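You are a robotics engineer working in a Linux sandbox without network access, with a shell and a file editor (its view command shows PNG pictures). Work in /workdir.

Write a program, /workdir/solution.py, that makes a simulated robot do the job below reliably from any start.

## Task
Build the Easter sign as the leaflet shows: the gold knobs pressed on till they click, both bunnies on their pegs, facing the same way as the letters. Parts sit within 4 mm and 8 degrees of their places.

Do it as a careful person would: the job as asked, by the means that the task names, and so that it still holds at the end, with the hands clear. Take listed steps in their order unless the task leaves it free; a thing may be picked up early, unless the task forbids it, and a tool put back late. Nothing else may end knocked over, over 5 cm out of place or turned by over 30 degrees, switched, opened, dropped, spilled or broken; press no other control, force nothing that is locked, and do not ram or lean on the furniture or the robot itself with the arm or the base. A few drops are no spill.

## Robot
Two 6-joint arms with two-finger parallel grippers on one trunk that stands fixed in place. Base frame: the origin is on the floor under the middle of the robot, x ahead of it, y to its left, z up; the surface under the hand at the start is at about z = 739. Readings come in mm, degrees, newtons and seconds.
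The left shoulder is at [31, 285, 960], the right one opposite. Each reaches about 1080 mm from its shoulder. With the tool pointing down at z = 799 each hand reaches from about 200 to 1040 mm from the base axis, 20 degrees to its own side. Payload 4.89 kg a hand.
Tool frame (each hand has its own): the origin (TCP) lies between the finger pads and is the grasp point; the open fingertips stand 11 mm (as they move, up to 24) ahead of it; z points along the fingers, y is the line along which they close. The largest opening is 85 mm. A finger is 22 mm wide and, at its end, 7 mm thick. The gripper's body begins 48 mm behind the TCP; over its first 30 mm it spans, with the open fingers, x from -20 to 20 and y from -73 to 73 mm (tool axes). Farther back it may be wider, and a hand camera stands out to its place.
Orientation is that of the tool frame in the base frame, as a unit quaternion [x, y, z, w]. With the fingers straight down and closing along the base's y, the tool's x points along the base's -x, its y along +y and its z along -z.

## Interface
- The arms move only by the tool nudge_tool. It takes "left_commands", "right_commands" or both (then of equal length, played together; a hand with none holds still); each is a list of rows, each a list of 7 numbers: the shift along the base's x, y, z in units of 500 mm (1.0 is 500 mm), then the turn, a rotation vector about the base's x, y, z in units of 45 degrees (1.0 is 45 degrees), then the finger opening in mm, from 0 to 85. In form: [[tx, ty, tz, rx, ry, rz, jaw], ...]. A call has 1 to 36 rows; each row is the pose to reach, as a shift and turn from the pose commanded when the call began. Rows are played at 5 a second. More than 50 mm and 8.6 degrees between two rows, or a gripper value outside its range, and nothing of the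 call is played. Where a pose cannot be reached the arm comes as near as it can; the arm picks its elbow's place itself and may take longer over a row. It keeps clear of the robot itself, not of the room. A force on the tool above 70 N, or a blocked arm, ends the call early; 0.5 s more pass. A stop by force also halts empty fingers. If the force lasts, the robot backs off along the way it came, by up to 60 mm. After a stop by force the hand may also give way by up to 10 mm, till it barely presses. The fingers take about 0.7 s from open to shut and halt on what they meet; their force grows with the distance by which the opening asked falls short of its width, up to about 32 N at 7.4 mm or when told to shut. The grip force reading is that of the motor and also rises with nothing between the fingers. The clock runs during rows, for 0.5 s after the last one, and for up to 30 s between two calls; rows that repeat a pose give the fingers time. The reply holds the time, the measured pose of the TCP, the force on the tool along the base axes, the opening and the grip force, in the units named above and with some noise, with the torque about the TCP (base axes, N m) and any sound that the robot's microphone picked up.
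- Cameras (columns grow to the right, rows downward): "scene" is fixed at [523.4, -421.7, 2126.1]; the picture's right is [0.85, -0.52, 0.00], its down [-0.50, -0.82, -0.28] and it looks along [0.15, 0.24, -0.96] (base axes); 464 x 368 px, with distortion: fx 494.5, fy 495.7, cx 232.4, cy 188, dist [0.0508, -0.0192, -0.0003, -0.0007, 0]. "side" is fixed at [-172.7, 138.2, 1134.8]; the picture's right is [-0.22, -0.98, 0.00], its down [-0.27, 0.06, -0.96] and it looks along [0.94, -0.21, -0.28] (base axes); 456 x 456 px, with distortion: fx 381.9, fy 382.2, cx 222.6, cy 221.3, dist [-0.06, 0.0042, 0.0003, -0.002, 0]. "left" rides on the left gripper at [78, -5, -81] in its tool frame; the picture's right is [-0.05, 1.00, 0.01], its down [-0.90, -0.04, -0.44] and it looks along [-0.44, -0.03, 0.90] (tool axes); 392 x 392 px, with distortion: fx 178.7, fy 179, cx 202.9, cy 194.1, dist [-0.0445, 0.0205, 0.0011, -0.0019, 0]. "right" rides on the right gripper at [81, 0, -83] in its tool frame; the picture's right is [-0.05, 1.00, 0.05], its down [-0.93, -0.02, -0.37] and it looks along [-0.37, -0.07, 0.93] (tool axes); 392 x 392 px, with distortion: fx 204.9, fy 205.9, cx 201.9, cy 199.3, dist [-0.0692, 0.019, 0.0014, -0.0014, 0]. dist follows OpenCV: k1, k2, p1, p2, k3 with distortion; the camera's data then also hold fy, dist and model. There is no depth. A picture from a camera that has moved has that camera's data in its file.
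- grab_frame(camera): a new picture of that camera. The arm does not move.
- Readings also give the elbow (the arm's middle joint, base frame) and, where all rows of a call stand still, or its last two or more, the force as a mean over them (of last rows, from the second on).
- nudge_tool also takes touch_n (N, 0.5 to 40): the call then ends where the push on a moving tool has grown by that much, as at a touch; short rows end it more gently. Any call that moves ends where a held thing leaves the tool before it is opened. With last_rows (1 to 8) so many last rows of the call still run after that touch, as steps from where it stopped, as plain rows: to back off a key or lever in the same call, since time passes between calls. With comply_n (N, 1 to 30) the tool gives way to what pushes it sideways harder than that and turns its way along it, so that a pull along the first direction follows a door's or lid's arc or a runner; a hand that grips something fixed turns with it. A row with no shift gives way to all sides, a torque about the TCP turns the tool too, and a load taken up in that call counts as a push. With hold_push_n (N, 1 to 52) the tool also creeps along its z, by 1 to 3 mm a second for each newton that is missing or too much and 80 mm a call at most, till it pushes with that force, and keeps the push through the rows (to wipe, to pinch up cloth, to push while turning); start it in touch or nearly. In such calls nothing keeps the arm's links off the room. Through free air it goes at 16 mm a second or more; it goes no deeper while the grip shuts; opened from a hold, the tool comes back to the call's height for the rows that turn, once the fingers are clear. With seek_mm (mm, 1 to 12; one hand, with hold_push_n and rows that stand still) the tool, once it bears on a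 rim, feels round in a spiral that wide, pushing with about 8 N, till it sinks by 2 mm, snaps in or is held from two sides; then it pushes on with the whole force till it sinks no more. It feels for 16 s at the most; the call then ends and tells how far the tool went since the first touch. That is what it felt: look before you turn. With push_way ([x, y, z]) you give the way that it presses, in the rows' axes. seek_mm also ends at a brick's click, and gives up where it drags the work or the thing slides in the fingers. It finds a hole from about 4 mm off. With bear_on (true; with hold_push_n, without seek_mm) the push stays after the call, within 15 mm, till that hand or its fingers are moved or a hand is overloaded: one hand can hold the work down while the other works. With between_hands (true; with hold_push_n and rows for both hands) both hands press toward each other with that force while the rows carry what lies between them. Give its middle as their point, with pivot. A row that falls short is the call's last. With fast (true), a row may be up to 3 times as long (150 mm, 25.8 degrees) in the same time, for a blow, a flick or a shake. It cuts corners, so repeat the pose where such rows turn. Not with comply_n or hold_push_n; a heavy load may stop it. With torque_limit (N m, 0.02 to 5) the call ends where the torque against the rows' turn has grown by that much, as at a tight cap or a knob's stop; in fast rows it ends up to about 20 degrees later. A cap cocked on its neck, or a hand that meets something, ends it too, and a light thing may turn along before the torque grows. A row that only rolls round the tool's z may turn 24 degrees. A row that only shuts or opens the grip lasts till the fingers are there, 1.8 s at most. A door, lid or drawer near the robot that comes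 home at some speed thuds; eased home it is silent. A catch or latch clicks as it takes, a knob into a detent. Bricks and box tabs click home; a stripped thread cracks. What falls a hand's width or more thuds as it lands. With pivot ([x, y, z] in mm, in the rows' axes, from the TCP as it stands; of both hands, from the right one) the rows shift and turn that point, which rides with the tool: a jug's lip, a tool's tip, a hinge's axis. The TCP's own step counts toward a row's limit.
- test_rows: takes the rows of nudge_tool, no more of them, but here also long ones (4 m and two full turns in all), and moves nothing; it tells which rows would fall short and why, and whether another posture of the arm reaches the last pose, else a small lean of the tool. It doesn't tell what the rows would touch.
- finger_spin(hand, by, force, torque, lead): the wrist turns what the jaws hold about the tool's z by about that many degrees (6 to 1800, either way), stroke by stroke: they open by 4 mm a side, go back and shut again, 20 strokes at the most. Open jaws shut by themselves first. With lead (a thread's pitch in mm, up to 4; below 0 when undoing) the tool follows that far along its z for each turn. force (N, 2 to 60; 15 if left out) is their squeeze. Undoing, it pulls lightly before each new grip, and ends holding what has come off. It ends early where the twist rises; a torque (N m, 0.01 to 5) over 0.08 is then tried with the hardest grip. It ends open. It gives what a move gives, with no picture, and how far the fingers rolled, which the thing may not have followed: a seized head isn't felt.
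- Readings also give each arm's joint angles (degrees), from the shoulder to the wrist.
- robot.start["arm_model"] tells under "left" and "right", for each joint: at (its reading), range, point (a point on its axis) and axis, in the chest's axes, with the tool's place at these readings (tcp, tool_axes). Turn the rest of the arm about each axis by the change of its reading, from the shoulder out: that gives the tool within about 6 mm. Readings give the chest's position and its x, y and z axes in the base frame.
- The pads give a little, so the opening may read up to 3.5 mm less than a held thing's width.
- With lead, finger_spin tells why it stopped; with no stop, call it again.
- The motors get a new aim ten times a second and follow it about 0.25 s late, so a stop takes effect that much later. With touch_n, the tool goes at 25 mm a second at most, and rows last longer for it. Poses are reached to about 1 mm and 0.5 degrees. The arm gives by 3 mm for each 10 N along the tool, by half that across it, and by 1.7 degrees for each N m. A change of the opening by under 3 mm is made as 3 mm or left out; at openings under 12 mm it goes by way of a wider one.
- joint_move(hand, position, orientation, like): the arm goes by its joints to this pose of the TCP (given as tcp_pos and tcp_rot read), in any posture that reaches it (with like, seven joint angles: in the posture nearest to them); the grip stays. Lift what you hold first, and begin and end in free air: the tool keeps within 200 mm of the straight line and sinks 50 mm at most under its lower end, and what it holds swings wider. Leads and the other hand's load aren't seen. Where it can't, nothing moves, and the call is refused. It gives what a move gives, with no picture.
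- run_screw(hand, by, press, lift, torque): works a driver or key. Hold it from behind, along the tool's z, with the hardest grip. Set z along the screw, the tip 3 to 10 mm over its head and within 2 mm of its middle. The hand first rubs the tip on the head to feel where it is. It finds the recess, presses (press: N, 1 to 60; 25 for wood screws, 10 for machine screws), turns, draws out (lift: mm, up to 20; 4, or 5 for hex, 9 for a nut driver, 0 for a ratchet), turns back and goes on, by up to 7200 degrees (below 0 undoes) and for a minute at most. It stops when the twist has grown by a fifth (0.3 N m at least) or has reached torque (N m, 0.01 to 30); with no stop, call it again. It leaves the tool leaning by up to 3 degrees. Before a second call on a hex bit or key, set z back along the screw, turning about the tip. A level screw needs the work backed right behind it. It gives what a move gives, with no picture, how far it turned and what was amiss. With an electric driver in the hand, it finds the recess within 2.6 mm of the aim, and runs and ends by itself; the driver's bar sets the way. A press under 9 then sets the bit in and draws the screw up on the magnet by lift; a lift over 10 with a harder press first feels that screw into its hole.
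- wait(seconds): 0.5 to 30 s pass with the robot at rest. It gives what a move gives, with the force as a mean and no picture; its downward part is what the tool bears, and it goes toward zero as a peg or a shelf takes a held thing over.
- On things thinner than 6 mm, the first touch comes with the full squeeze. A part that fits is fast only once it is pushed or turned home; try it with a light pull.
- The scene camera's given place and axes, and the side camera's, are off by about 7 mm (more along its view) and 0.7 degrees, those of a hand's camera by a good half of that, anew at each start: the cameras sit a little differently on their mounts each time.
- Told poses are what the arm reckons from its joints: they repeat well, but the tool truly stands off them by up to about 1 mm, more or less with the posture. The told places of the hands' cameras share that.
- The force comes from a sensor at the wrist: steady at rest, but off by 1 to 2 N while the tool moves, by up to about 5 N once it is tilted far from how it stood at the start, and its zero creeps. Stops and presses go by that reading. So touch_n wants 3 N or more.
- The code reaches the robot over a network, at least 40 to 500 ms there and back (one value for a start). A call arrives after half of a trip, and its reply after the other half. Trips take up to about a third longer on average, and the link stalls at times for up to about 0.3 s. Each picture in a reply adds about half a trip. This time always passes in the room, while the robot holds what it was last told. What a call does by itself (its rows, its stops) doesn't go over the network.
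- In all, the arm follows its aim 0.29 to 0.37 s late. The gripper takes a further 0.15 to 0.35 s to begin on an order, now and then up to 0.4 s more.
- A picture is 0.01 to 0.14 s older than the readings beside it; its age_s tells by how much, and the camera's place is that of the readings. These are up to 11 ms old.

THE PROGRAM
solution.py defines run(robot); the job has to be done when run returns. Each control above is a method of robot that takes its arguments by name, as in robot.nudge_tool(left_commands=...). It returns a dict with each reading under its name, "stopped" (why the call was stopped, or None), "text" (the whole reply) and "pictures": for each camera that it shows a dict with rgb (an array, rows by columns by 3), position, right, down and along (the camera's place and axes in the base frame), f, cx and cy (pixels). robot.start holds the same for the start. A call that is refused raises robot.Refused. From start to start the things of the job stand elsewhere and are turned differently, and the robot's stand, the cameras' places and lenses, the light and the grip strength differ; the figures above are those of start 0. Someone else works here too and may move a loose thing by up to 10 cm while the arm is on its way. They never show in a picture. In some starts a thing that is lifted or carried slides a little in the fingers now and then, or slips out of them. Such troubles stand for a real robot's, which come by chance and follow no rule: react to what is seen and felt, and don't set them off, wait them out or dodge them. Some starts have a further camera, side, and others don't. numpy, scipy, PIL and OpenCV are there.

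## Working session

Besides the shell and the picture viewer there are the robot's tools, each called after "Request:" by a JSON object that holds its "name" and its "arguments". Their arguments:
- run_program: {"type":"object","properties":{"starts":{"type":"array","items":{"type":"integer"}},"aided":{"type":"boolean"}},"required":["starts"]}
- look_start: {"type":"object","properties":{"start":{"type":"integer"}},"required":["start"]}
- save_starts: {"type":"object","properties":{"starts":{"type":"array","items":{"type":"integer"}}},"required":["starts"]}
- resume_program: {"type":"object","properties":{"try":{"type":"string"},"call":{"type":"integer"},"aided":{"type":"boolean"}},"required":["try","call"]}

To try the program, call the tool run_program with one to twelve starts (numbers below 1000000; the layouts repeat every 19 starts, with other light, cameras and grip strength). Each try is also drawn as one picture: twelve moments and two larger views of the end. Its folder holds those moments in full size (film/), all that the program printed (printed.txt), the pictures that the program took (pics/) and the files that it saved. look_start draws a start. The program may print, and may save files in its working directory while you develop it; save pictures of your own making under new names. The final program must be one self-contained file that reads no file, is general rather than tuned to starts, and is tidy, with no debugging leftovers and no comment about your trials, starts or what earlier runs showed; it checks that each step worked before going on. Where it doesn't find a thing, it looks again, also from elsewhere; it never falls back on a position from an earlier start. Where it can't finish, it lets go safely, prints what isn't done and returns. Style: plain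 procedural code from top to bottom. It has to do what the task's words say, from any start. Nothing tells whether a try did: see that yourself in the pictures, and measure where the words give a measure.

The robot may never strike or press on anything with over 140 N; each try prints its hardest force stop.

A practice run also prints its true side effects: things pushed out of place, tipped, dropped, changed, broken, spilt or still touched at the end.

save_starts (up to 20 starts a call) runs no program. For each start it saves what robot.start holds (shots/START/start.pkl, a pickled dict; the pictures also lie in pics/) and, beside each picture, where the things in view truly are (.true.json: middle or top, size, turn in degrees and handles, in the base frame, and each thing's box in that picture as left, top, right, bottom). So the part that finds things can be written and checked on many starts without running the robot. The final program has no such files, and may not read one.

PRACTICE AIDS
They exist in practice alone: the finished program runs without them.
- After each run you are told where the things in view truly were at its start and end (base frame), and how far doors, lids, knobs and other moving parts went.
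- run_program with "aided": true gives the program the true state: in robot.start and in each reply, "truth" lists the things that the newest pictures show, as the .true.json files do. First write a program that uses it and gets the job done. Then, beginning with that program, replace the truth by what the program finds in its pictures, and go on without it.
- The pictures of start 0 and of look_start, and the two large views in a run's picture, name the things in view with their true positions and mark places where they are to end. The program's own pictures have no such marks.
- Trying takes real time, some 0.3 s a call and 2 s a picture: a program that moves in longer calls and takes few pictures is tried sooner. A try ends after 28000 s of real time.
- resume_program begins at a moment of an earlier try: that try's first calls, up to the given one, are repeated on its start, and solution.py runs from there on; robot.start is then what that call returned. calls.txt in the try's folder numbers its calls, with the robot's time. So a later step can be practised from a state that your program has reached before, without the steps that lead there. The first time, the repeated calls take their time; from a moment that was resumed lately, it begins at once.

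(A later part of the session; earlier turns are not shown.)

View /workdir/v/a.png

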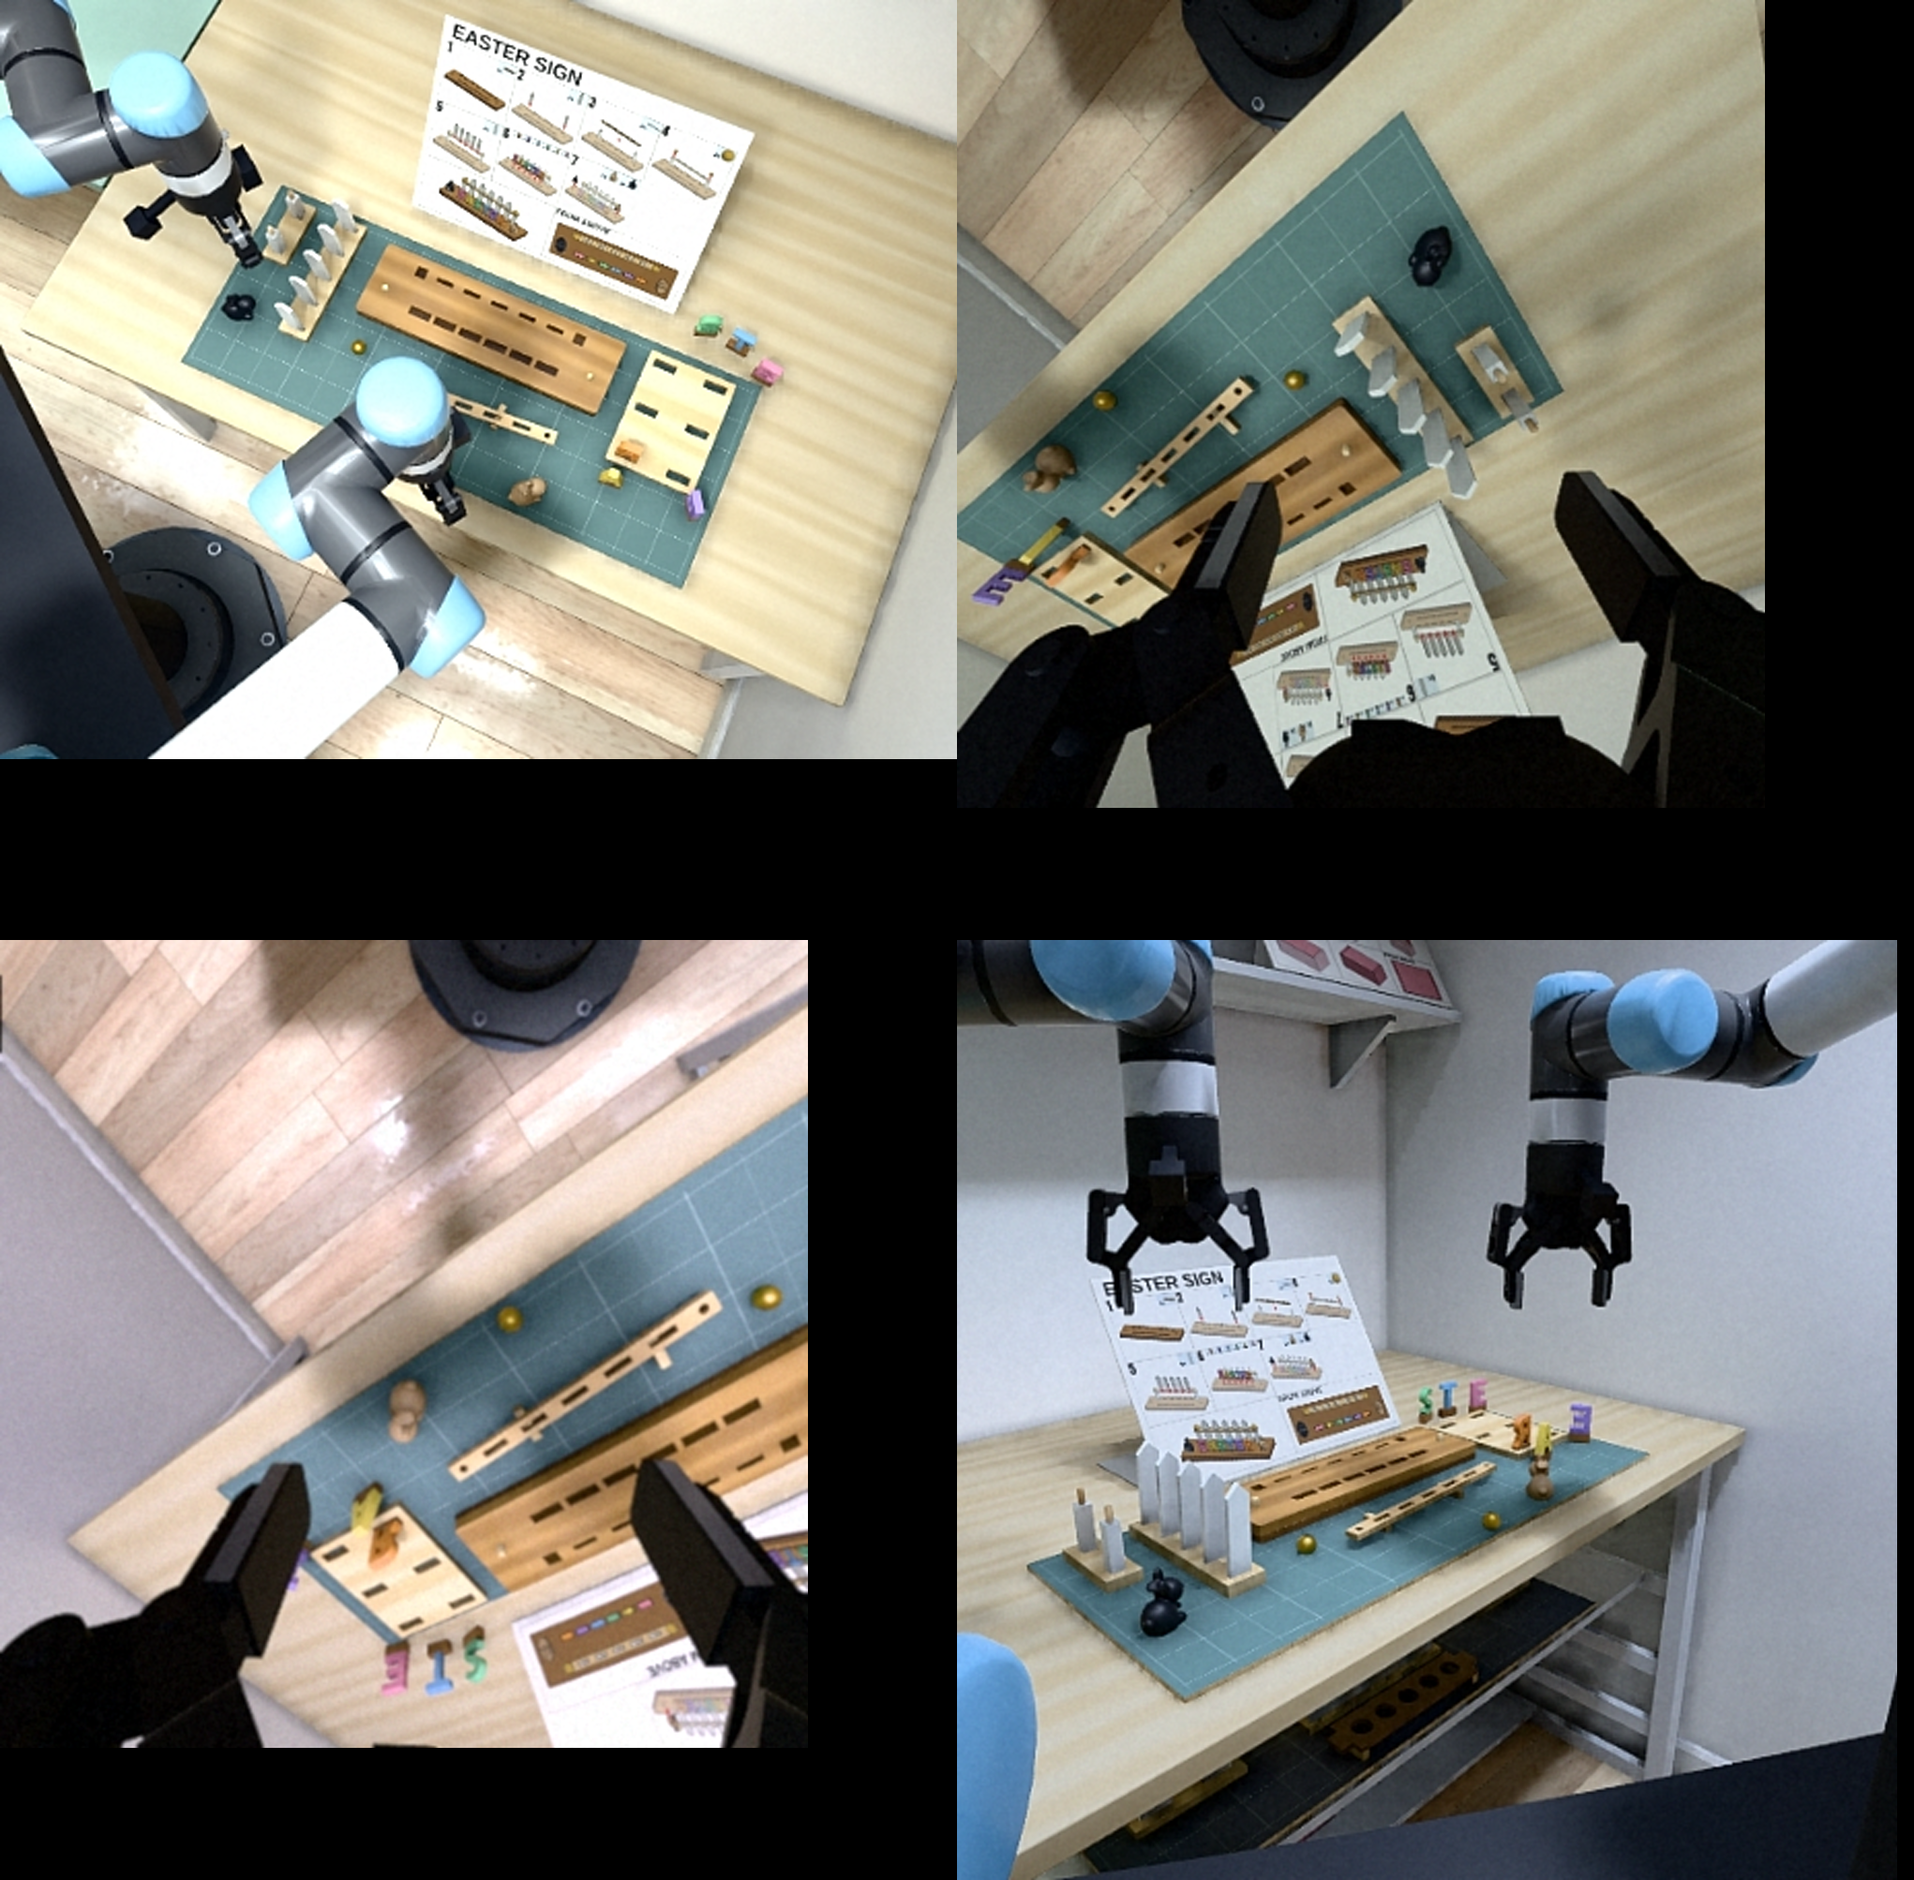

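View /workdir/v/b.png

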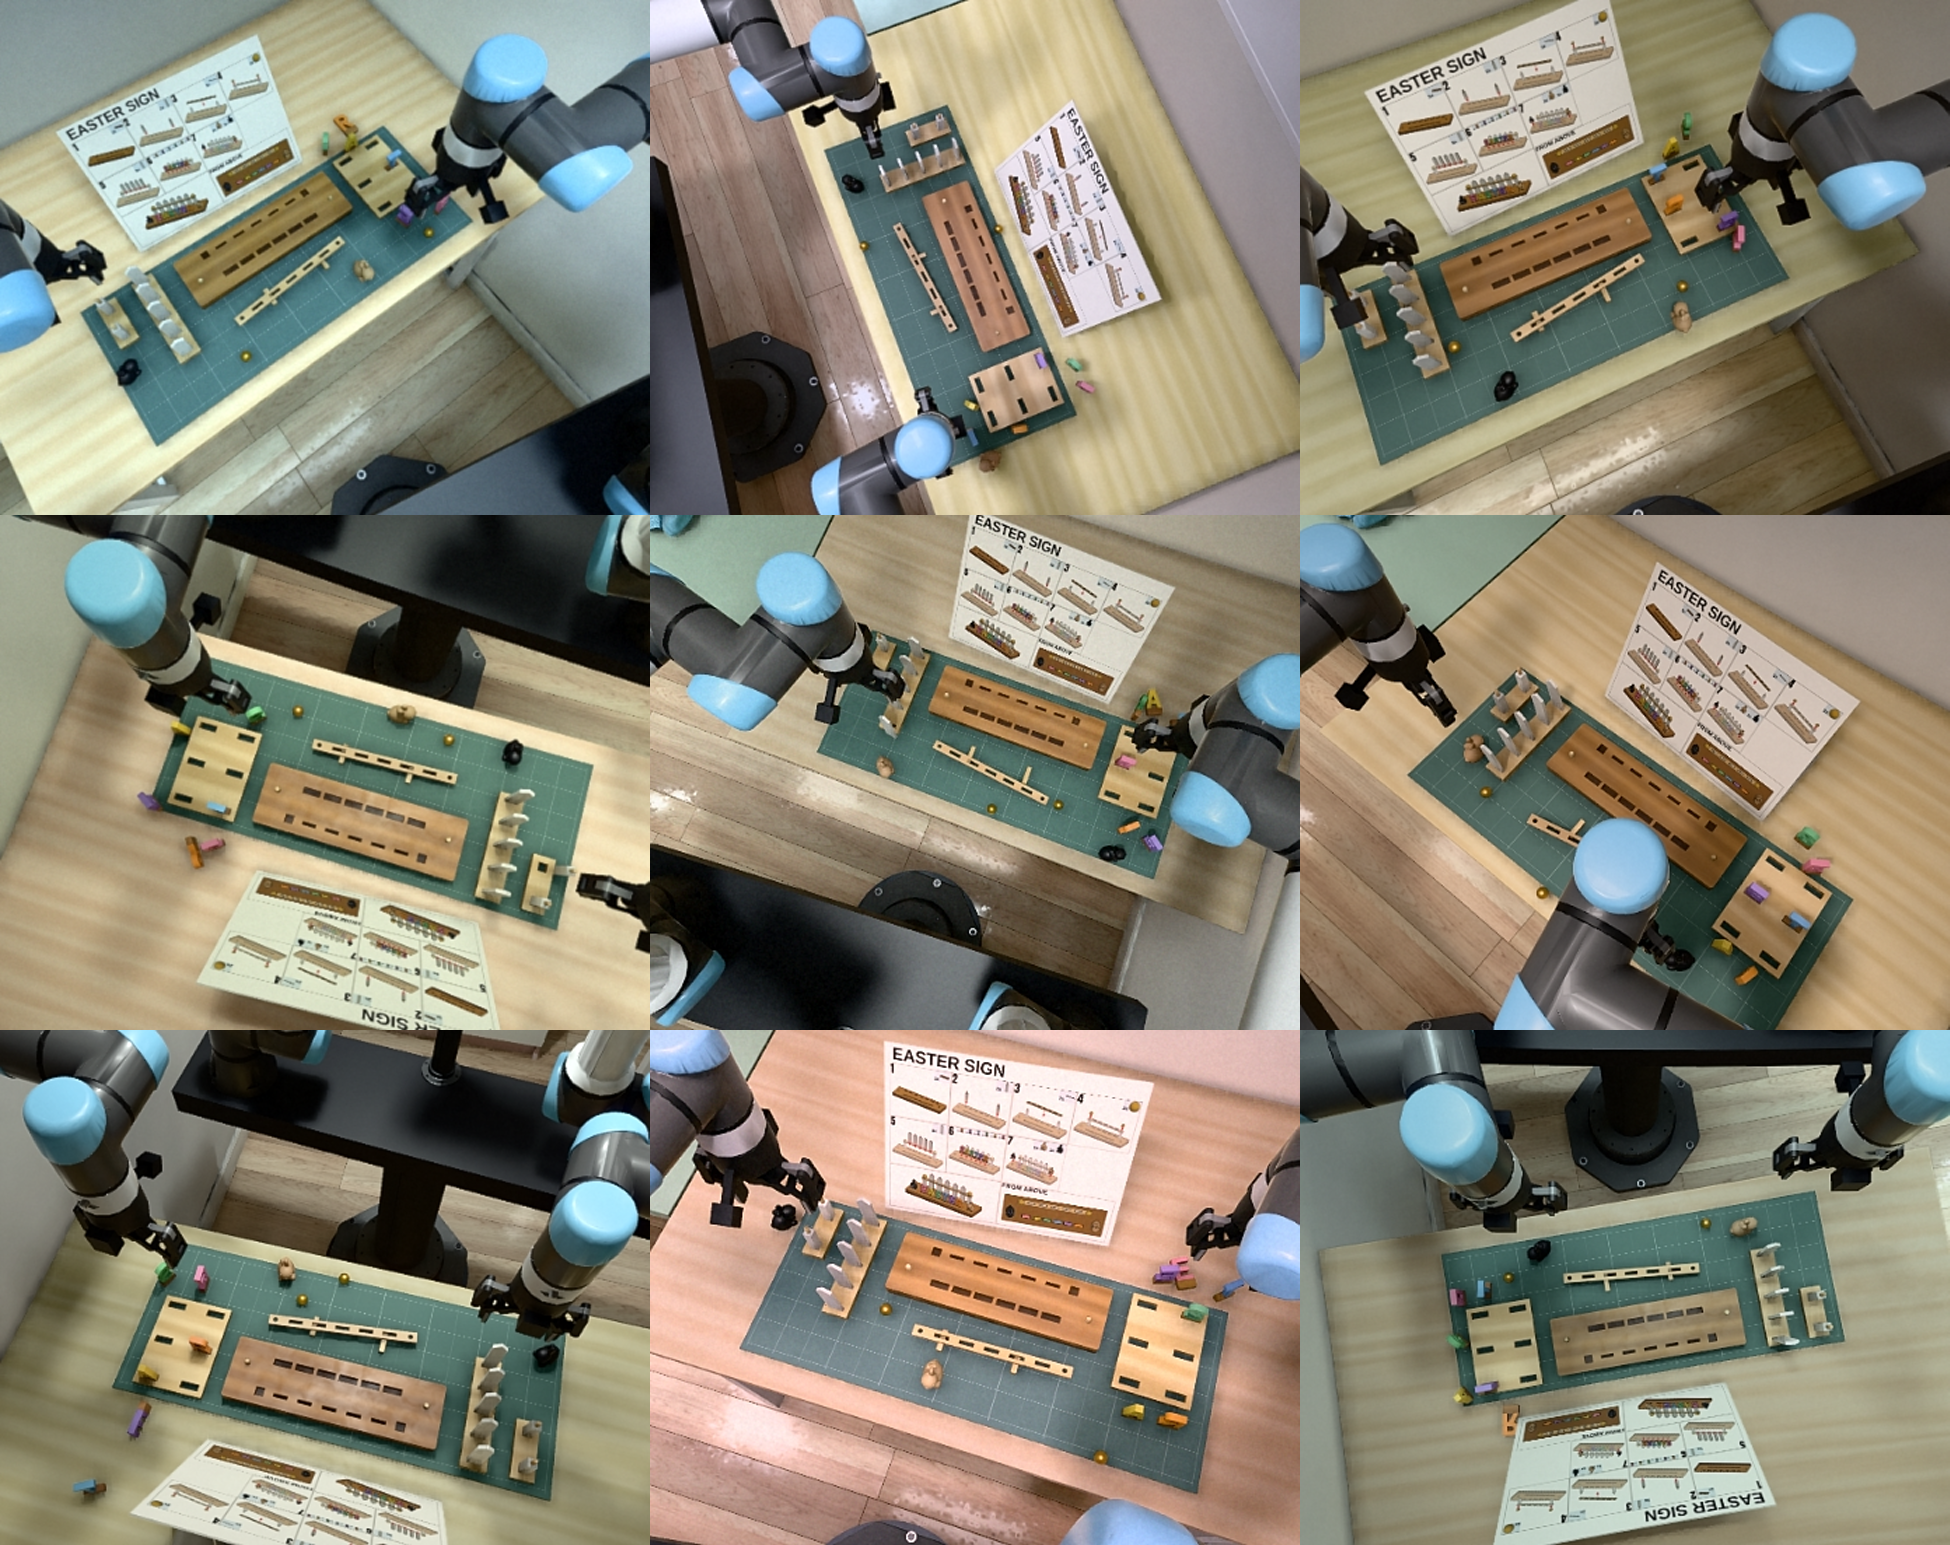

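View /workdir/v/c.png

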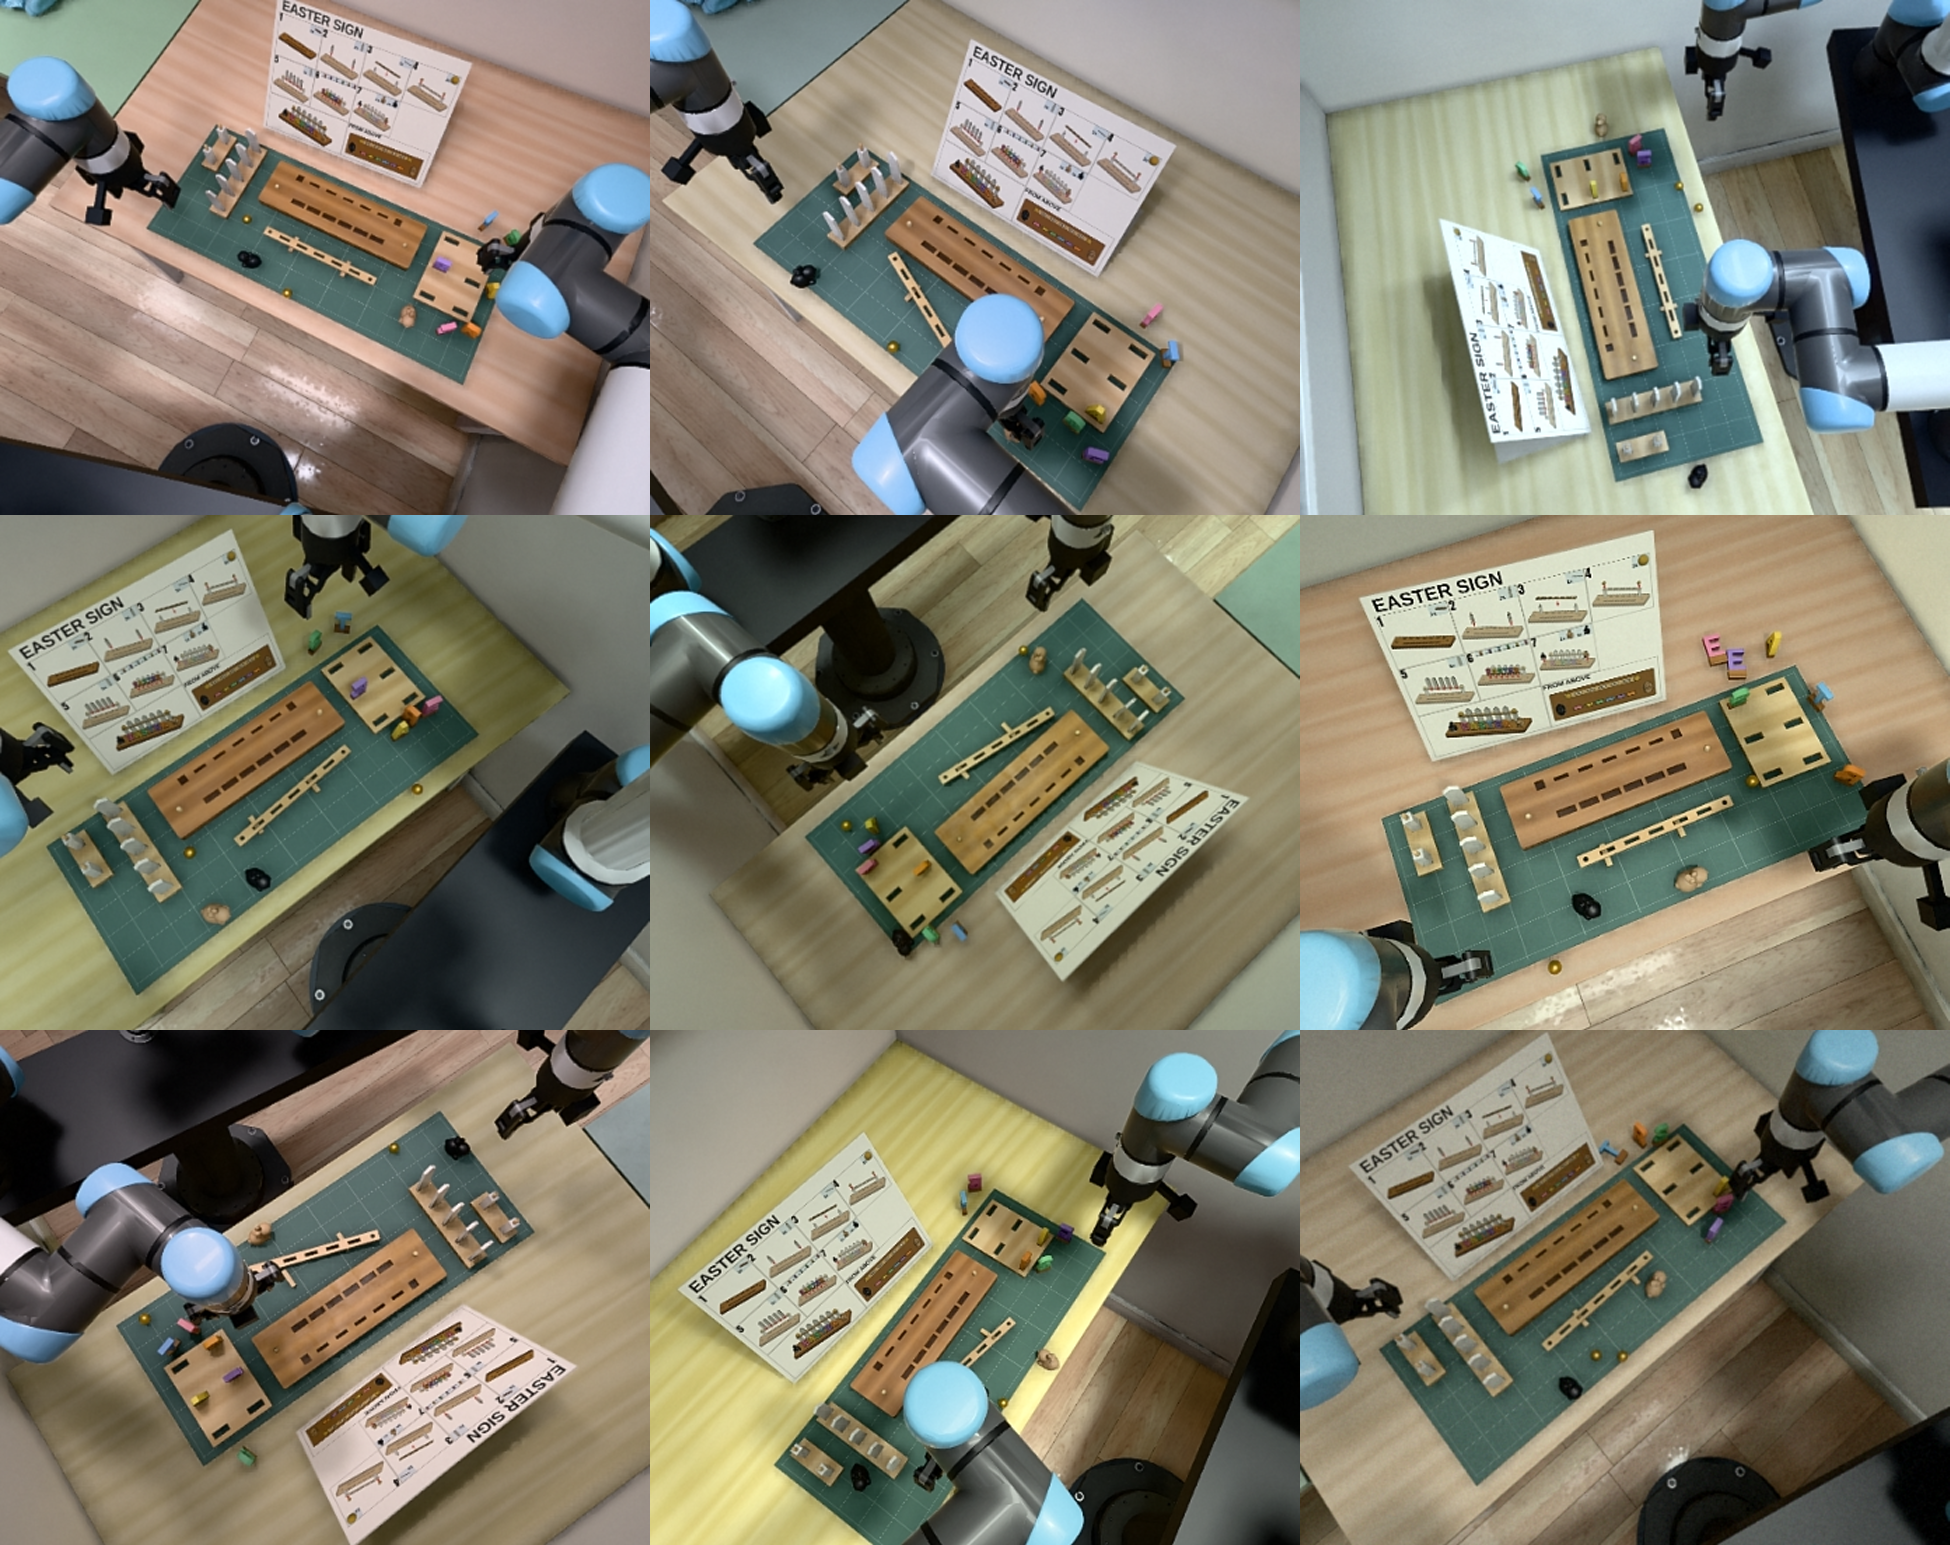

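```bash
cd /workdir; python3 -c "
import json,glob,pickle
for s in range(19):
    d=pickle.load(open(f'shots/{s}/start.pkl','rb'))
    th={}
    for f in glob.glob(f'shots/{s}/pics/*.true.json'):
        j=json.load(open(f))
        for k in j:
            if k not in('time_s','things'): print(k,j[k])
        for t in j['things']:
            th[(t['name'],tuple(t.get('centre',t.get('top',[]))))]=t
    print('==',s,d['left_tcp_pos'],d['right_tcp_pos'],[(c,p['rgb'].shape[:2],p['f']) for c,p in d['pictures'].items()])
    print('; '.join(f\"{k[0].replace('fence ','').replace(' letter','')} {int(k[1][0])},{int(k[1][1])},{int(t['foot_top_z'][0])} y{int(t['yaw'])}\"+(f\" t{t['tilt']}\" if t['tilt'] else '') for k,t in sorted(th.items())))
    if s<4: print({k[0].split()[1]:t['size'] for k,t in th.items()})
"
```

```text
== 0 [529.7, 182.4, 1032.5] [577.8, -182.4, 1017.5] [('scene', (368, 464), 494.5), ('right', (392, 392), 204.9), ('left', (392, 392), 178.7), ('side', (456, 456), 381.9)]
beige bunny 695,-222,746 y163; black bunny 484,219,746 y147; blue 1061,-200,739 y117; picket 537,150,746 y-56 t3; picket 572,173,746 y-56 t3; picket 607,197,746 y-56 t3; picket 641,220,746 y-56 t3; picket 676,244,746 y-56 t3; post 576,272,746 y124; post 626,306,746 y-61; rail 682,-74,757 y128; green 1037,-156,739 y-36; orange 839,-250,746 y125; pink 1066,-254,739 y-64; purple 872,-356,746 y66; yellow 800,-268,746 y131
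{'post': [15.0, 15.0, 81.0], 'rail': [271.0, 19.0, 7.0], 'picket': [24.0, 6.0, 110.0], 'letter': [32.0, 11.0, 58.0], 'bunny': [54.0, 34.0, 55.0]}
== 1 [643.0, 393.6, 1065.2] [530.2, -180.2, 1097.3] [('scene', (368, 464), 375.6), ('right', (392, 392), 198.4), ('left', (392, 392), 209.5), ('side', (456, 456), 572.7)]
beige bunny 581,-91,756 y6; black bunny 578,418,756 y119; blue 788,-264,756 y-80; picket 568,302,756 y-78 t3; picket 611,310,756 y-78 t3; picket 654,319,756 y-78 t3; picket 697,328,756 y-78 t3; picket 740,337,756 y-78 t3; post 654,404,756 y-169; post 716,417,756 y102; rail 624,56,768 y106; green 902,-148,748 y152; orange 944,-222,748 y-78 t90; pink 648,-314,756 y-61; purple 653,-225,756 y21; yellow 873,-201,756 y100
{'post': [16.0, 16.0, 85.0], 'rail': [282.0, 19.0, 8.0], 'picket': [25.0, 6.0, 115.0], 'letter': [33.0, 12.0, 60.0], 'bunny': [56.0, 36.0, 57.0]}
== 2 [652.0, 361.9, 1084.3] [618.1, -182.2, 1033.4] [('scene', (368, 464), 442.1), ('right', (392, 392), 213.3), ('left', (392, 392), 210.9), ('side', (456, 456), 448.9)]
beige bunny 697,-298,744 y4 t17; black bunny 569,380,753 y-47; blue 676,-235,753 y98; picket 645,365,753 y-84 t3; picket 688,369,753 y-84 t3; picket 730,373,753 y-84 t3; picket 772,377,753 y-84 t3; picket 815,381,753 y-84 t3; post 739,455,753 y96; post 800,460,753 y91; rail 668,126,765 y102; green 931,-153,746 y-58; orange 776,-247,753 y-8; pink 939,-204,746 y134; purple 861,-124,753 y-84; yellow 692,-173,753 y139
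{'post': [15.0, 15.0, 82.0], 'rail': [275.0, 19.0, 8.0], 'picket': [25.0, 6.0, 112.0], 'letter': [32.0, 11.0, 58.0], 'bunny': [55.0, 35.0, 56.0]}
== 3 [653.9, 227.5, 1071.0] [589.7, -267.2, 1045.6] [('scene', (368, 464), 423.4), ('right', (392, 392), 202.5), ('left', (392, 392), 195.4), ('side', (456, 456), 522.8)]
beige bunny 516,-176,745 y167; black bunny 520,148,745 y124; blue 783,-244,745 y92; picket 597,247,745 y-88 t3; picket 639,249,745 y-88 t3; picket 681,251,745 y-88 t3; picket 723,253,745 y-88 t3; picket 765,254,745 y-88 t3; post 694,331,745 y-178; post 754,333,745 y8; rail 620,-23,756 y101; green 865,-344,738 y-17; orange 713,-247,745 y92; pink 609,-328,745 y154; purple 647,-325,745 y92; yellow 831,-297,738 y-85
{'post': [15.0, 15.0, 81.0], 'rail': [270.0, 19.0, 7.0], 'picket': [24.0, 6.0, 110.0], 'letter': [32.0, 11.0, 57.0], 'bunny': [54.0, 34.0, 55.0]}
== 4 [621.1, 359.9, 1064.2] [555.0, -246.5, 1076.0] [('scene', (368, 464), 383.4), ('right', (392, 392), 187.8), ('left', (392, 392), 197.2), ('side', (456, 456), 527.4)]
beige bunny 390,14,757 y-81; black bunny 391,239,757 y-179; blue 684,-242,757 y94; picket 479,263,757 y-86 t3; picket 522,266,757 y-86 t3; picket 566,269,757 y-86 t3; picket 609,271,757 y-86 t3; picket 652,274,757 y-86 t3; post 572,381,757 y-167; post 640,356,757 y94; rail 492,14,769 y-84; green 495,-246,757 y-43; orange 776,-260,748 y39 t91; pink 751,-230,749 y130; purple 717,-367,757 y-119; yellow 569,-373,757 y-81
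== 5 [549.6, 109.6, 1073.1] [585.8, -395.1, 1075.6] [('scene', (368, 464), 332.5), ('right', (392, 392), 214.2), ('left', (392, 392), 221.2), ('side', (456, 456), 590.1)]
beige bunny 474,119,742 y35; black bunny 438,-424,742 y101; blue 778,-501,734 y106; picket 557,131,741 y-105 t4; picket 616,137,742 y-94 t3; picket 660,134,742 y-94 t3; picket 705,132,742 y-94 t3; picket 750,129,742 y-94 t3; post 683,218,742 y-99; post 748,214,742 y92; rail 533,-117,742 y80 t4; green 787,-406,732 y170 t92; orange 502,-441,742 y131; pink 640,-399,742 y-95; purple 483,-497,742 y48; yellow 810,-435,734 y110 t90
== 6 [606.0, 358.9, 1011.8] [592.6, -93.1, 1031.9] [('scene', (368, 464), 378.2), ('right', (392, 392), 216.0), ('left', (392, 392), 172.9), ('side', (456, 456), 596.0)]
beige bunny 630,382,755 y-169; black bunny 636,-178,755 y-51; blue 823,-275,755 y98; picket 638,317,755 y-82 t3; picket 682,323,755 y-82 t3; picket 726,329,755 y-82 t3; picket 773,335,755 y-81; picket 815,341,755 y-82 t2; post 732,415,755 y103; post 796,424,755 y98; rail 664,58,767 y109; green 961,-195,747 y-86; orange 698,-272,755 y-10; pink 924,-238,755 y-50; purple 812,-196,755 y-82; yellow 705,-216,755 y-72
== 7 [575.2, 249.0, 1019.7] [660.2, -289.7, 1066.5] [('scene', (368, 464), 428.2), ('right', (392, 392), 233.8), ('left', (392, 392), 232.5), ('side', (456, 456), 492.6)]
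beige bunny 482,-161,747 y-159; black bunny 492,357,747 y127; blue 976,-323,740 y121; picket 547,261,747 y-85 t3; picket 590,265,747 y-85 t3; picket 634,268,747 y-85 t3; picket 678,272,747 y-85 t3; picket 721,276,747 y-85 t3; post 644,352,747 y-170; post 707,357,747 y95; rail 566,-15,759 y101; green 575,-377,747 y-18; orange 689,-250,747 y95; pink 563,-304,747 y10; purple 845,-303,739 y-178 t91; yellow 768,-321,747 y-84
== 8 [604.1, 123.0, 1046.3] [643.6, -488.4, 999.8] [('scene', (368, 464), 439.0), ('right', (392, 392), 184.1), ('left', (392, 392), 235.7), ('side', (456, 456), 465.8)]
beige bunny 471,-91,745 y-8; black bunny 717,236,737 y131; blue 701,-565,737 y122; picket 558,95,745 y-98 t3; picket 600,89,745 y-98 t3; picket 643,84,745 y-98 t3; picket 685,78,745 y-98 t3; picket 728,72,745 y-98 t3; post 670,161,745 y-103; post 732,153,745 y82; rail 527,-181,756 y84; green 646,-508,745 y-100; orange 459,-480,745 y83; pink 732,-493,737 y-71 t90; purple 713,-459,737 y102; yellow 463,-423,745 y86
== 9 [489.9, 271.9, 1081.3] [539.7, -152.0, 1058.3] [('scene', (368, 464), 365.4), ('right', (392, 392), 204.4), ('left', (392, 392), 203.3), ('side', (456, 456), 590.1)]
beige bunny 507,233,753 y-75; black bunny 558,-177,753 y128; blue 640,-280,753 y0; picket 561,271,753 y-80 t3; picket 602,279,753 y-80 t3; picket 644,286,753 y-80 t3; picket 686,294,753 y-80 t3; picket 733,302,753 y-80 t3; post 646,368,753 y-75; post 706,379,753 y100; rail 602,8,764 y95; green 740,-329,753 y-131; orange 897,-228,745 y92 t90; pink 655,-330,753 y8; purple 828,-268,753 y-79; yellow 846,-316,753 y42
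== 10 [603.0, 96.2, 1027.6] [603.1, -538.1, 1026.8] [('scene', (368, 464), 343.9), ('right', (392, 392), 197.8), ('left', (392, 392), 208.9), ('side', (456, 456), 572.7)]
beige bunny 559,-410,743 y-6; black bunny 609,-44,743 y-94; blue 811,-548,735 y-36; picket 712,57,743 y-104 t3; picket 753,46,743 y-104 t3; picket 795,36,743 y-104 t3; picket 836,25,743 y-104 t3; picket 878,15,743 y-104 t3; post 831,110,743 y-105; post 891,95,743 y76; rail 652,-193,754 y-104; green 779,-605,735 y32; orange 554,-539,743 y-110; pink 547,-488,743 y116; purple 682,-460,743 y-102; yellow 653,-572,743 y15
== 11 [580.5, 246.2, 1027.1] [583.7, -257.3, 1018.7] [('scene', (368, 464), 395.6), ('right', (392, 392), 219.1), ('left', (392, 392), 183.9), ('side', (456, 456), 530.3)]
beige bunny 632,-283,749 y2; black bunny 553,206,749 y154; blue 913,-391,749 y-137; picket 656,225,749 y-84 t3; picket 699,229,749 y-84 t3; picket 742,234,749 y-84 t3; picket 786,238,749 y-84 t2; picket 831,243,749 y-85; post 751,317,749 y92; post 813,324,749 y96; rail 671,-20,749 y-103 t4; green 704,-347,749 y92; orange 695,-271,749 y-99; pink 955,-326,741 y179; purple 686,-404,749 y-61; yellow 743,-365,749 y-83
== 12 [568.7, 285.9, 1095.3] [528.1, -187.9, 1063.8] [('scene', (368, 464), 461.7), ('right', (392, 392), 210.5), ('left', (392, 392), 198.0), ('side', (456, 456), 429.6)]
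beige bunny 745,-333,743 y81; black bunny 579,478,743 y-132; blue 895,-138,743 y-56; picket 574,314,751 y-79 t3; picket 615,323,751 y-79 t3; picket 656,331,751 y-79 t3; picket 697,339,751 y-79 t3; picket 738,347,751 y-79 t3; post 656,411,751 y96; post 716,423,751 y6; rail 626,69,762 y-79; green 931,-211,743 y138; orange 698,-167,751 y-79; pink 666,-261,751 y-141; purple 648,-224,751 y-176; yellow 766,-153,751 y102
== 13 [643.9, 223.0, 1081.3] [588.6, -266.8, 1085.8] [('scene', (368, 464), 384.8), ('right', (392, 392), 198.4), ('left', (392, 392), 214.1), ('side', (456, 456), 425.0)]
beige bunny 407,183,745 y30; black bunny 399,88,745 y7; blue 668,-412,737 y37; picket 501,219,745 y-97 t3; picket 545,213,745 y-97 t3; picket 590,207,745 y-97 t3; picket 634,201,745 y-97 t3; picket 678,195,745 y-97 t3; post 618,288,745 y77; post 682,280,745 y167; rail 469,-73,757 y87; green 678,-337,737 y98; orange 419,-351,745 y-1; pink 403,-394,745 y-108; purple 533,-320,745 y83; yellow 411,-314,745 y76
== 14 [569.0, 217.8, 1080.4] [563.3, -209.2, 1075.3] [('scene', (368, 464), 355.7), ('right', (392, 392), 208.2), ('left', (392, 392), 214.3), ('side', (456, 456), 436.2)]
beige bunny 557,215,739 y-60; black bunny 822,-395,739 y172; blue 882,-293,731 y-179; picket 625,262,739 y-89 t3; picket 670,263,739 y-89 t3; picket 715,264,739 y-89 t3; picket 765,265,739 y-89 t3; picket 805,265,739 y-89 t3; post 731,349,739 y91; post 796,350,739 y91; rail 642,18,751 y81; green 848,-339,739 y-174; orange 737,-270,739 y91; pink 664,-351,739 y91; purple 633,-324,739 y85; yellow 602,-293,739 y-25
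== 15 [564.4, 262.9, 1050.9] [574.0, -240.2, 1032.6] [('scene', (368, 464), 435.1), ('right', (392, 392), 210.1), ('left', (392, 392), 180.7), ('side', (456, 456), 542.0)]
beige bunny 621,-89,753 y93; black bunny 626,81,753 y34; blue 856,-396,753 y16; picket 673,215,753 y-84 t3; picket 715,220,753 y-84 t3; picket 757,224,753 y-84 t3; picket 799,229,753 y-84 t3; picket 840,233,753 y-84 t3; post 765,305,753 y1; post 825,311,753 y100; rail 711,-60,764 y97; green 891,-263,753 y96; orange 713,-388,753 y47; pink 1007,-265,745 y-92 t90; purple 969,-293,745 y-104 t90; yellow 981,-361,745 y166
== 16 [523.0, 469.8, 1033.7] [557.3, -60.1, 1003.7] [('scene', (368, 464), 374.8), ('right', (392, 392), 209.7), ('left', (392, 392), 189.1), ('side', (456, 456), 470.7)]
beige bunny 415,16,749 y-88; black bunny 444,465,749 y-164; blue 538,-238,749 y-66; picket 482,359,749 y-83 t3; picket 526,364,749 y-83 t3; picket 570,369,749 y-83 t3; picket 614,374,749 y-83 t3; picket 658,379,749 y-83 t3; post 578,454,749 y1; post 642,462,749 y-88; rail 500,91,749 y78 t3; green 789,-198,741 y27; orange 570,-162,749 y-83; pink 520,-188,749 y-150; purple 644,-154,749 y96; yellow 653,-232,749 y97
== 17 [546.3, 126.3, 1037.3] [511.6, -302.4, 1050.7] [('scene', (368, 464), 365.0), ('right', (392, 392), 240.6), ('left', (392, 392), 208.0), ('side', (456, 456), 552.0)]
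beige bunny 491,-132,736 y172; black bunny 687,251,744 y-42; blue 834,-353,736 y-49; picket 639,199,744 y-93 t3; picket 681,197,744 y-93 t3; picket 722,194,744 y-93 t3; picket 764,192,744 y-93 t3; picket 805,190,744 y-93 t3; post 743,272,744 y172; post 803,269,744 y87; rail 631,-37,755 y-105; green 600,-310,744 y-129; orange 638,-296,744 y-93; pink 841,-414,736 y41; purple 597,-401,744 y2; yellow 634,-370,744 y-95
== 18 [689.4, 418.9, 1013.3] [633.9, -242.9, 995.7] [('scene', (368, 464), 363.8), ('right', (392, 392), 215.3), ('left', (392, 392), 209.2), ('side', (456, 456), 413.5)]
beige bunny 618,-51,740 y118; black bunny 508,192,740 y15; blue 946,-118,732 y-60 t90; picket 575,309,740 y-76 t3; picket 618,320,740 y-76 t3; picket 662,331,740 y-76 t3; picket 705,341,740 y-76 t3; picket 749,352,740 y-76 t3; post 659,417,740 y104; post 722,433,740 y104; rail 641,65,752 y107; green 920,-224,740 y-90; orange 943,-185,732 y-165; pink 709,-260,740 y84; purple 665,-213,740 y-62; yellow 747,-280,740 y104
```

Request:
{"name": "save_starts", "arguments": {"starts": [19,20,21,22,23,24,25,26,27,28,29,30,31,32,33,34,35,36,37,38]}}

```text
shots/19: start.pkl, pics/000_scene.true.json, pics/000_right.true.json, pics/000_left.true.json, pics/000_side.true.json
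shots/20: start.pkl, pics/000_scene.true.json, pics/000_right.true.json, pics/000_left.true.json, pics/000_side.true.json
shots/21: start.pkl, pics/000_scene.true.json, pics/000_right.true.json, pics/000_left.true.json, pics/000_side.true.json
shots/22: start.pkl, pics/000_scene.true.json, pics/000_right.true.json, pics/000_left.true.json, pics/000_side.true.json
shots/23: start.pkl, pics/000_scene.true.json, pics/000_right.true.json, pics/000_left.true.json, pics/000_side.true.json
shots/24: start.pkl, pics/000_scene.true.json, pics/000_right.true.json, pics/000_left.true.json, pics/000_side.true.json
shots/25: start.pkl, pics/000_scene.true.json, pics/000_right.true.json, pics/000_left.true.json, pics/000_side.true.json
shots/26: start.pkl, pics/000_scene.true.json, pics/000_right.true.json, pics/000_left.true.json, pics/000_side.true.json
shots/27: start.pkl, pics/000_scene.true.json, pics/000_right.true.json, pics/000_left.true.json, pics/000_side.true.json
shots/28: start.pkl, pics/000_scene.true.json, pics/000_right.true.json, pics/000_left.true.json, pics/000_side.true.json
shots/29: start.pkl, pics/000_scene.true.json, pics/000_right.true.json, pics/000_left.true.json, pics/000_side.true.json
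shots/30: start.pkl, pics/000_scene.true.json, pics/000_right.true.json, pics/000_left.true.json, pics/000_side.true.json
shots/31: start.pkl, pics/000_scene.true.json, pics/000_right.true.json, pics/000_left.true.json, pics/000_side.true.json
shots/32: start.pkl, pics/000_scene.true.json, pics/000_right.true.json, pics/000_left.true.json, pics/000_side.true.json
shots/33: start.pkl, pics/000_scene.true.json, pics/000_right.true.json, pics/000_left.true.json, pics/000_side.true.json
shots/34: start.pkl, pics/000_scene.true.json, pics/000_right.true.json, pics/000_left.true.json, pics/000_side.true.json
shots/35: start.pkl, pics/000_scene.true.json, pics/000_right.true.json, pics/000_left.true.json, pics/000_side.true.json
shots/36: start.pkl, pics/000_scene.true.json, pics/000_right.true.json, pics/000_left.true.json, pics/000_side.true.json
shots/37: start.pkl, pics/000_scene.true.json, pics/000_right.true.json, pics/000_left.true.json, pics/000_side.true.json
shots/38: start.pkl, pics/000_scene.true.json, pics/000_right.true.json, pics/000_left.true.json, pics/000_side.true.json
```

Request:
{"name": "look_start", "arguments": {"start": 8}}

```text
time_s: 0.0
left_tcp_pos: [604.1, 123.0, 1046.3]
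left_tcp_rot: [-0.001, 1.0, -0.002, -0.001]
left_wrist_force: [0.0, 0.0, 0.0]
left_wrist_torque: [0.0, 0.0, 0.0]
left_finger_gap: 85.2
left_gripper_force: 0.0
left_joint angles: [16.0, 16.5, 0.0, 85.1, 101.6, 89.8, 16.2]
left_elbow: [174.2, 379.9, 1366.9]
right_tcp_pos: [643.6, -488.4, 999.8]
right_tcp_rot: [0.001, 1.0, 0.0, 0.0]
right_wrist_force: [0.0, 0.0, 0.0]
right_wrist_torque: [0.0, 0.0, 0.0]
right_finger_gap: 85.2
right_gripper_force: 0.0
right_joint angles: [-19.8, 14.0, 0.0, 95.5, 109.4, 90.0, -19.8]
right_elbow: [159.1, -447.8, 1371.8]
chest position: [-0.1, 0.0, 959.8]
chest axes: [[1.0, -0.0001, 0.0], [0.0001, 1.0, 0.0], [0.0, 0.0, 1.0]]
pictures: runs/003_start8/pics/000_scene.png, runs/003_start8/pics/000_right.png, runs/003_start8/pics/000_left.png, runs/003_start8/pics/000_side.png
```

```bash
cd /workdir; cat > tr.py <<'E'
import json,glob,pickle,sys
def truth(s):
    th={}
    for f in glob.glob(f'shots/{s}/pics/*.true.json'):
        j=json.load(open(f))
        for t in j['things']:
            th[(t['name'],tuple(t.get('centre',t.get('top',[]))))]=t
    return th
if __name__=='__main__':
  for s in sys.argv[1:]:
    th=truth(s)
    print(s,'; '.join(f"{k[0].replace('fence ','').replace(' letter','')} {int(k[1][0])},{int(k[1][1])},{int(t['foot_top_z'][0])} y{int(t['yaw'])}"+(f" t{t['tilt']}" if t['tilt'] else '') for k,t in sorted(th.items()) if 'picket' not in k[0]), [t['size'] for k,t in th.items() if 'rail' in k[0]])
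E
python3 tr.py 0 19 38 1 20 8 27; for s in $(seq 19 38); do ls shots/$s/pics | grep -c side.png; done | xargs
```

```text
0 beige bunny 695,-222,746 y163; black bunny 484,219,746 y147; blue 1061,-200,739 y117; post 576,272,746 y124; post 626,306,746 y-61; rail 682,-74,757 y128; green 1037,-156,739 y-36; orange 839,-250,746 y125; pink 1066,-254,739 y-64; purple 872,-356,746 y66; yellow 800,-268,746 y131 [[271.0, 19.0, 7.0]]
19 beige bunny 695,-222,746 y163; black bunny 484,219,746 y147; blue 1061,-200,739 y117; post 576,272,746 y124; post 626,306,746 y-61; rail 682,-74,757 y128; green 1037,-156,739 y-36; orange 839,-250,746 y125; pink 1066,-254,739 y-64; purple 872,-356,746 y66; yellow 800,-268,746 y131 [[271.0, 19.0, 7.0]]
38 beige bunny 695,-222,746 y163; black bunny 484,219,746 y147; blue 1061,-200,739 y117; post 576,272,746 y124; post 626,306,746 y-61; rail 682,-74,757 y128; green 1037,-156,739 y-36; orange 839,-250,746 y125; pink 1066,-254,739 y-64; purple 872,-356,746 y66; yellow 800,-268,746 y131 [[271.0, 19.0, 7.0]]
1 beige bunny 581,-91,756 y6; black bunny 578,418,756 y119; blue 788,-264,756 y-80; post 654,404,756 y-169; post 716,417,756 y102; rail 624,56,768 y106; green 902,-148,748 y152; orange 944,-222,748 y-78 t90; pink 648,-314,756 y-61; purple 653,-225,756 y21; yellow 873,-201,756 y100 [[282.0, 19.0, 8.0]]
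20 beige bunny 581,-91,756 y6; black bunny 578,418,756 y119; blue 788,-264,756 y-80; post 654,404,756 y-169; post 716,417,756 y102; rail 624,56,768 y106; green 902,-148,748 y152; orange 944,-222,748 y-78 t90; pink 648,-314,756 y-61; purple 653,-225,756 y21; yellow 873,-201,756 y100 [[282.0, 19.0, 8.0]]
8 beige bunny 471,-91,745 y-8; black bunny 717,236,737 y131; blue 701,-565,737 y122; post 670,161,745 y-103; post 732,153,745 y82; rail 527,-181,756 y84; green 646,-508,745 y-100; orange 459,-480,745 y83; pink 732,-493,737 y-71 t90; purple 713,-459,737 y102; yellow 463,-423,745 y86 [[276.0, 19.0, 8.0]]
27 beige bunny 471,-91,745 y-8; black bunny 717,236,737 y131; blue 701,-565,737 y122; post 670,161,745 y-103; post 732,153,745 y82; rail 527,-181,756 y84; green 646,-508,745 y-100; orange 459,-480,745 y83; pink 732,-493,737 y-71 t90; purple 713,-459,737 y102; yellow 463,-423,745 y86 [[276.0, 19.0, 8.0]]
1 1 1 1 1 1 1 1 1 1 1 1 1 1 1 1 1 1 1 1
```

View /workdir/runs/003_start8/pics/000_scene.png

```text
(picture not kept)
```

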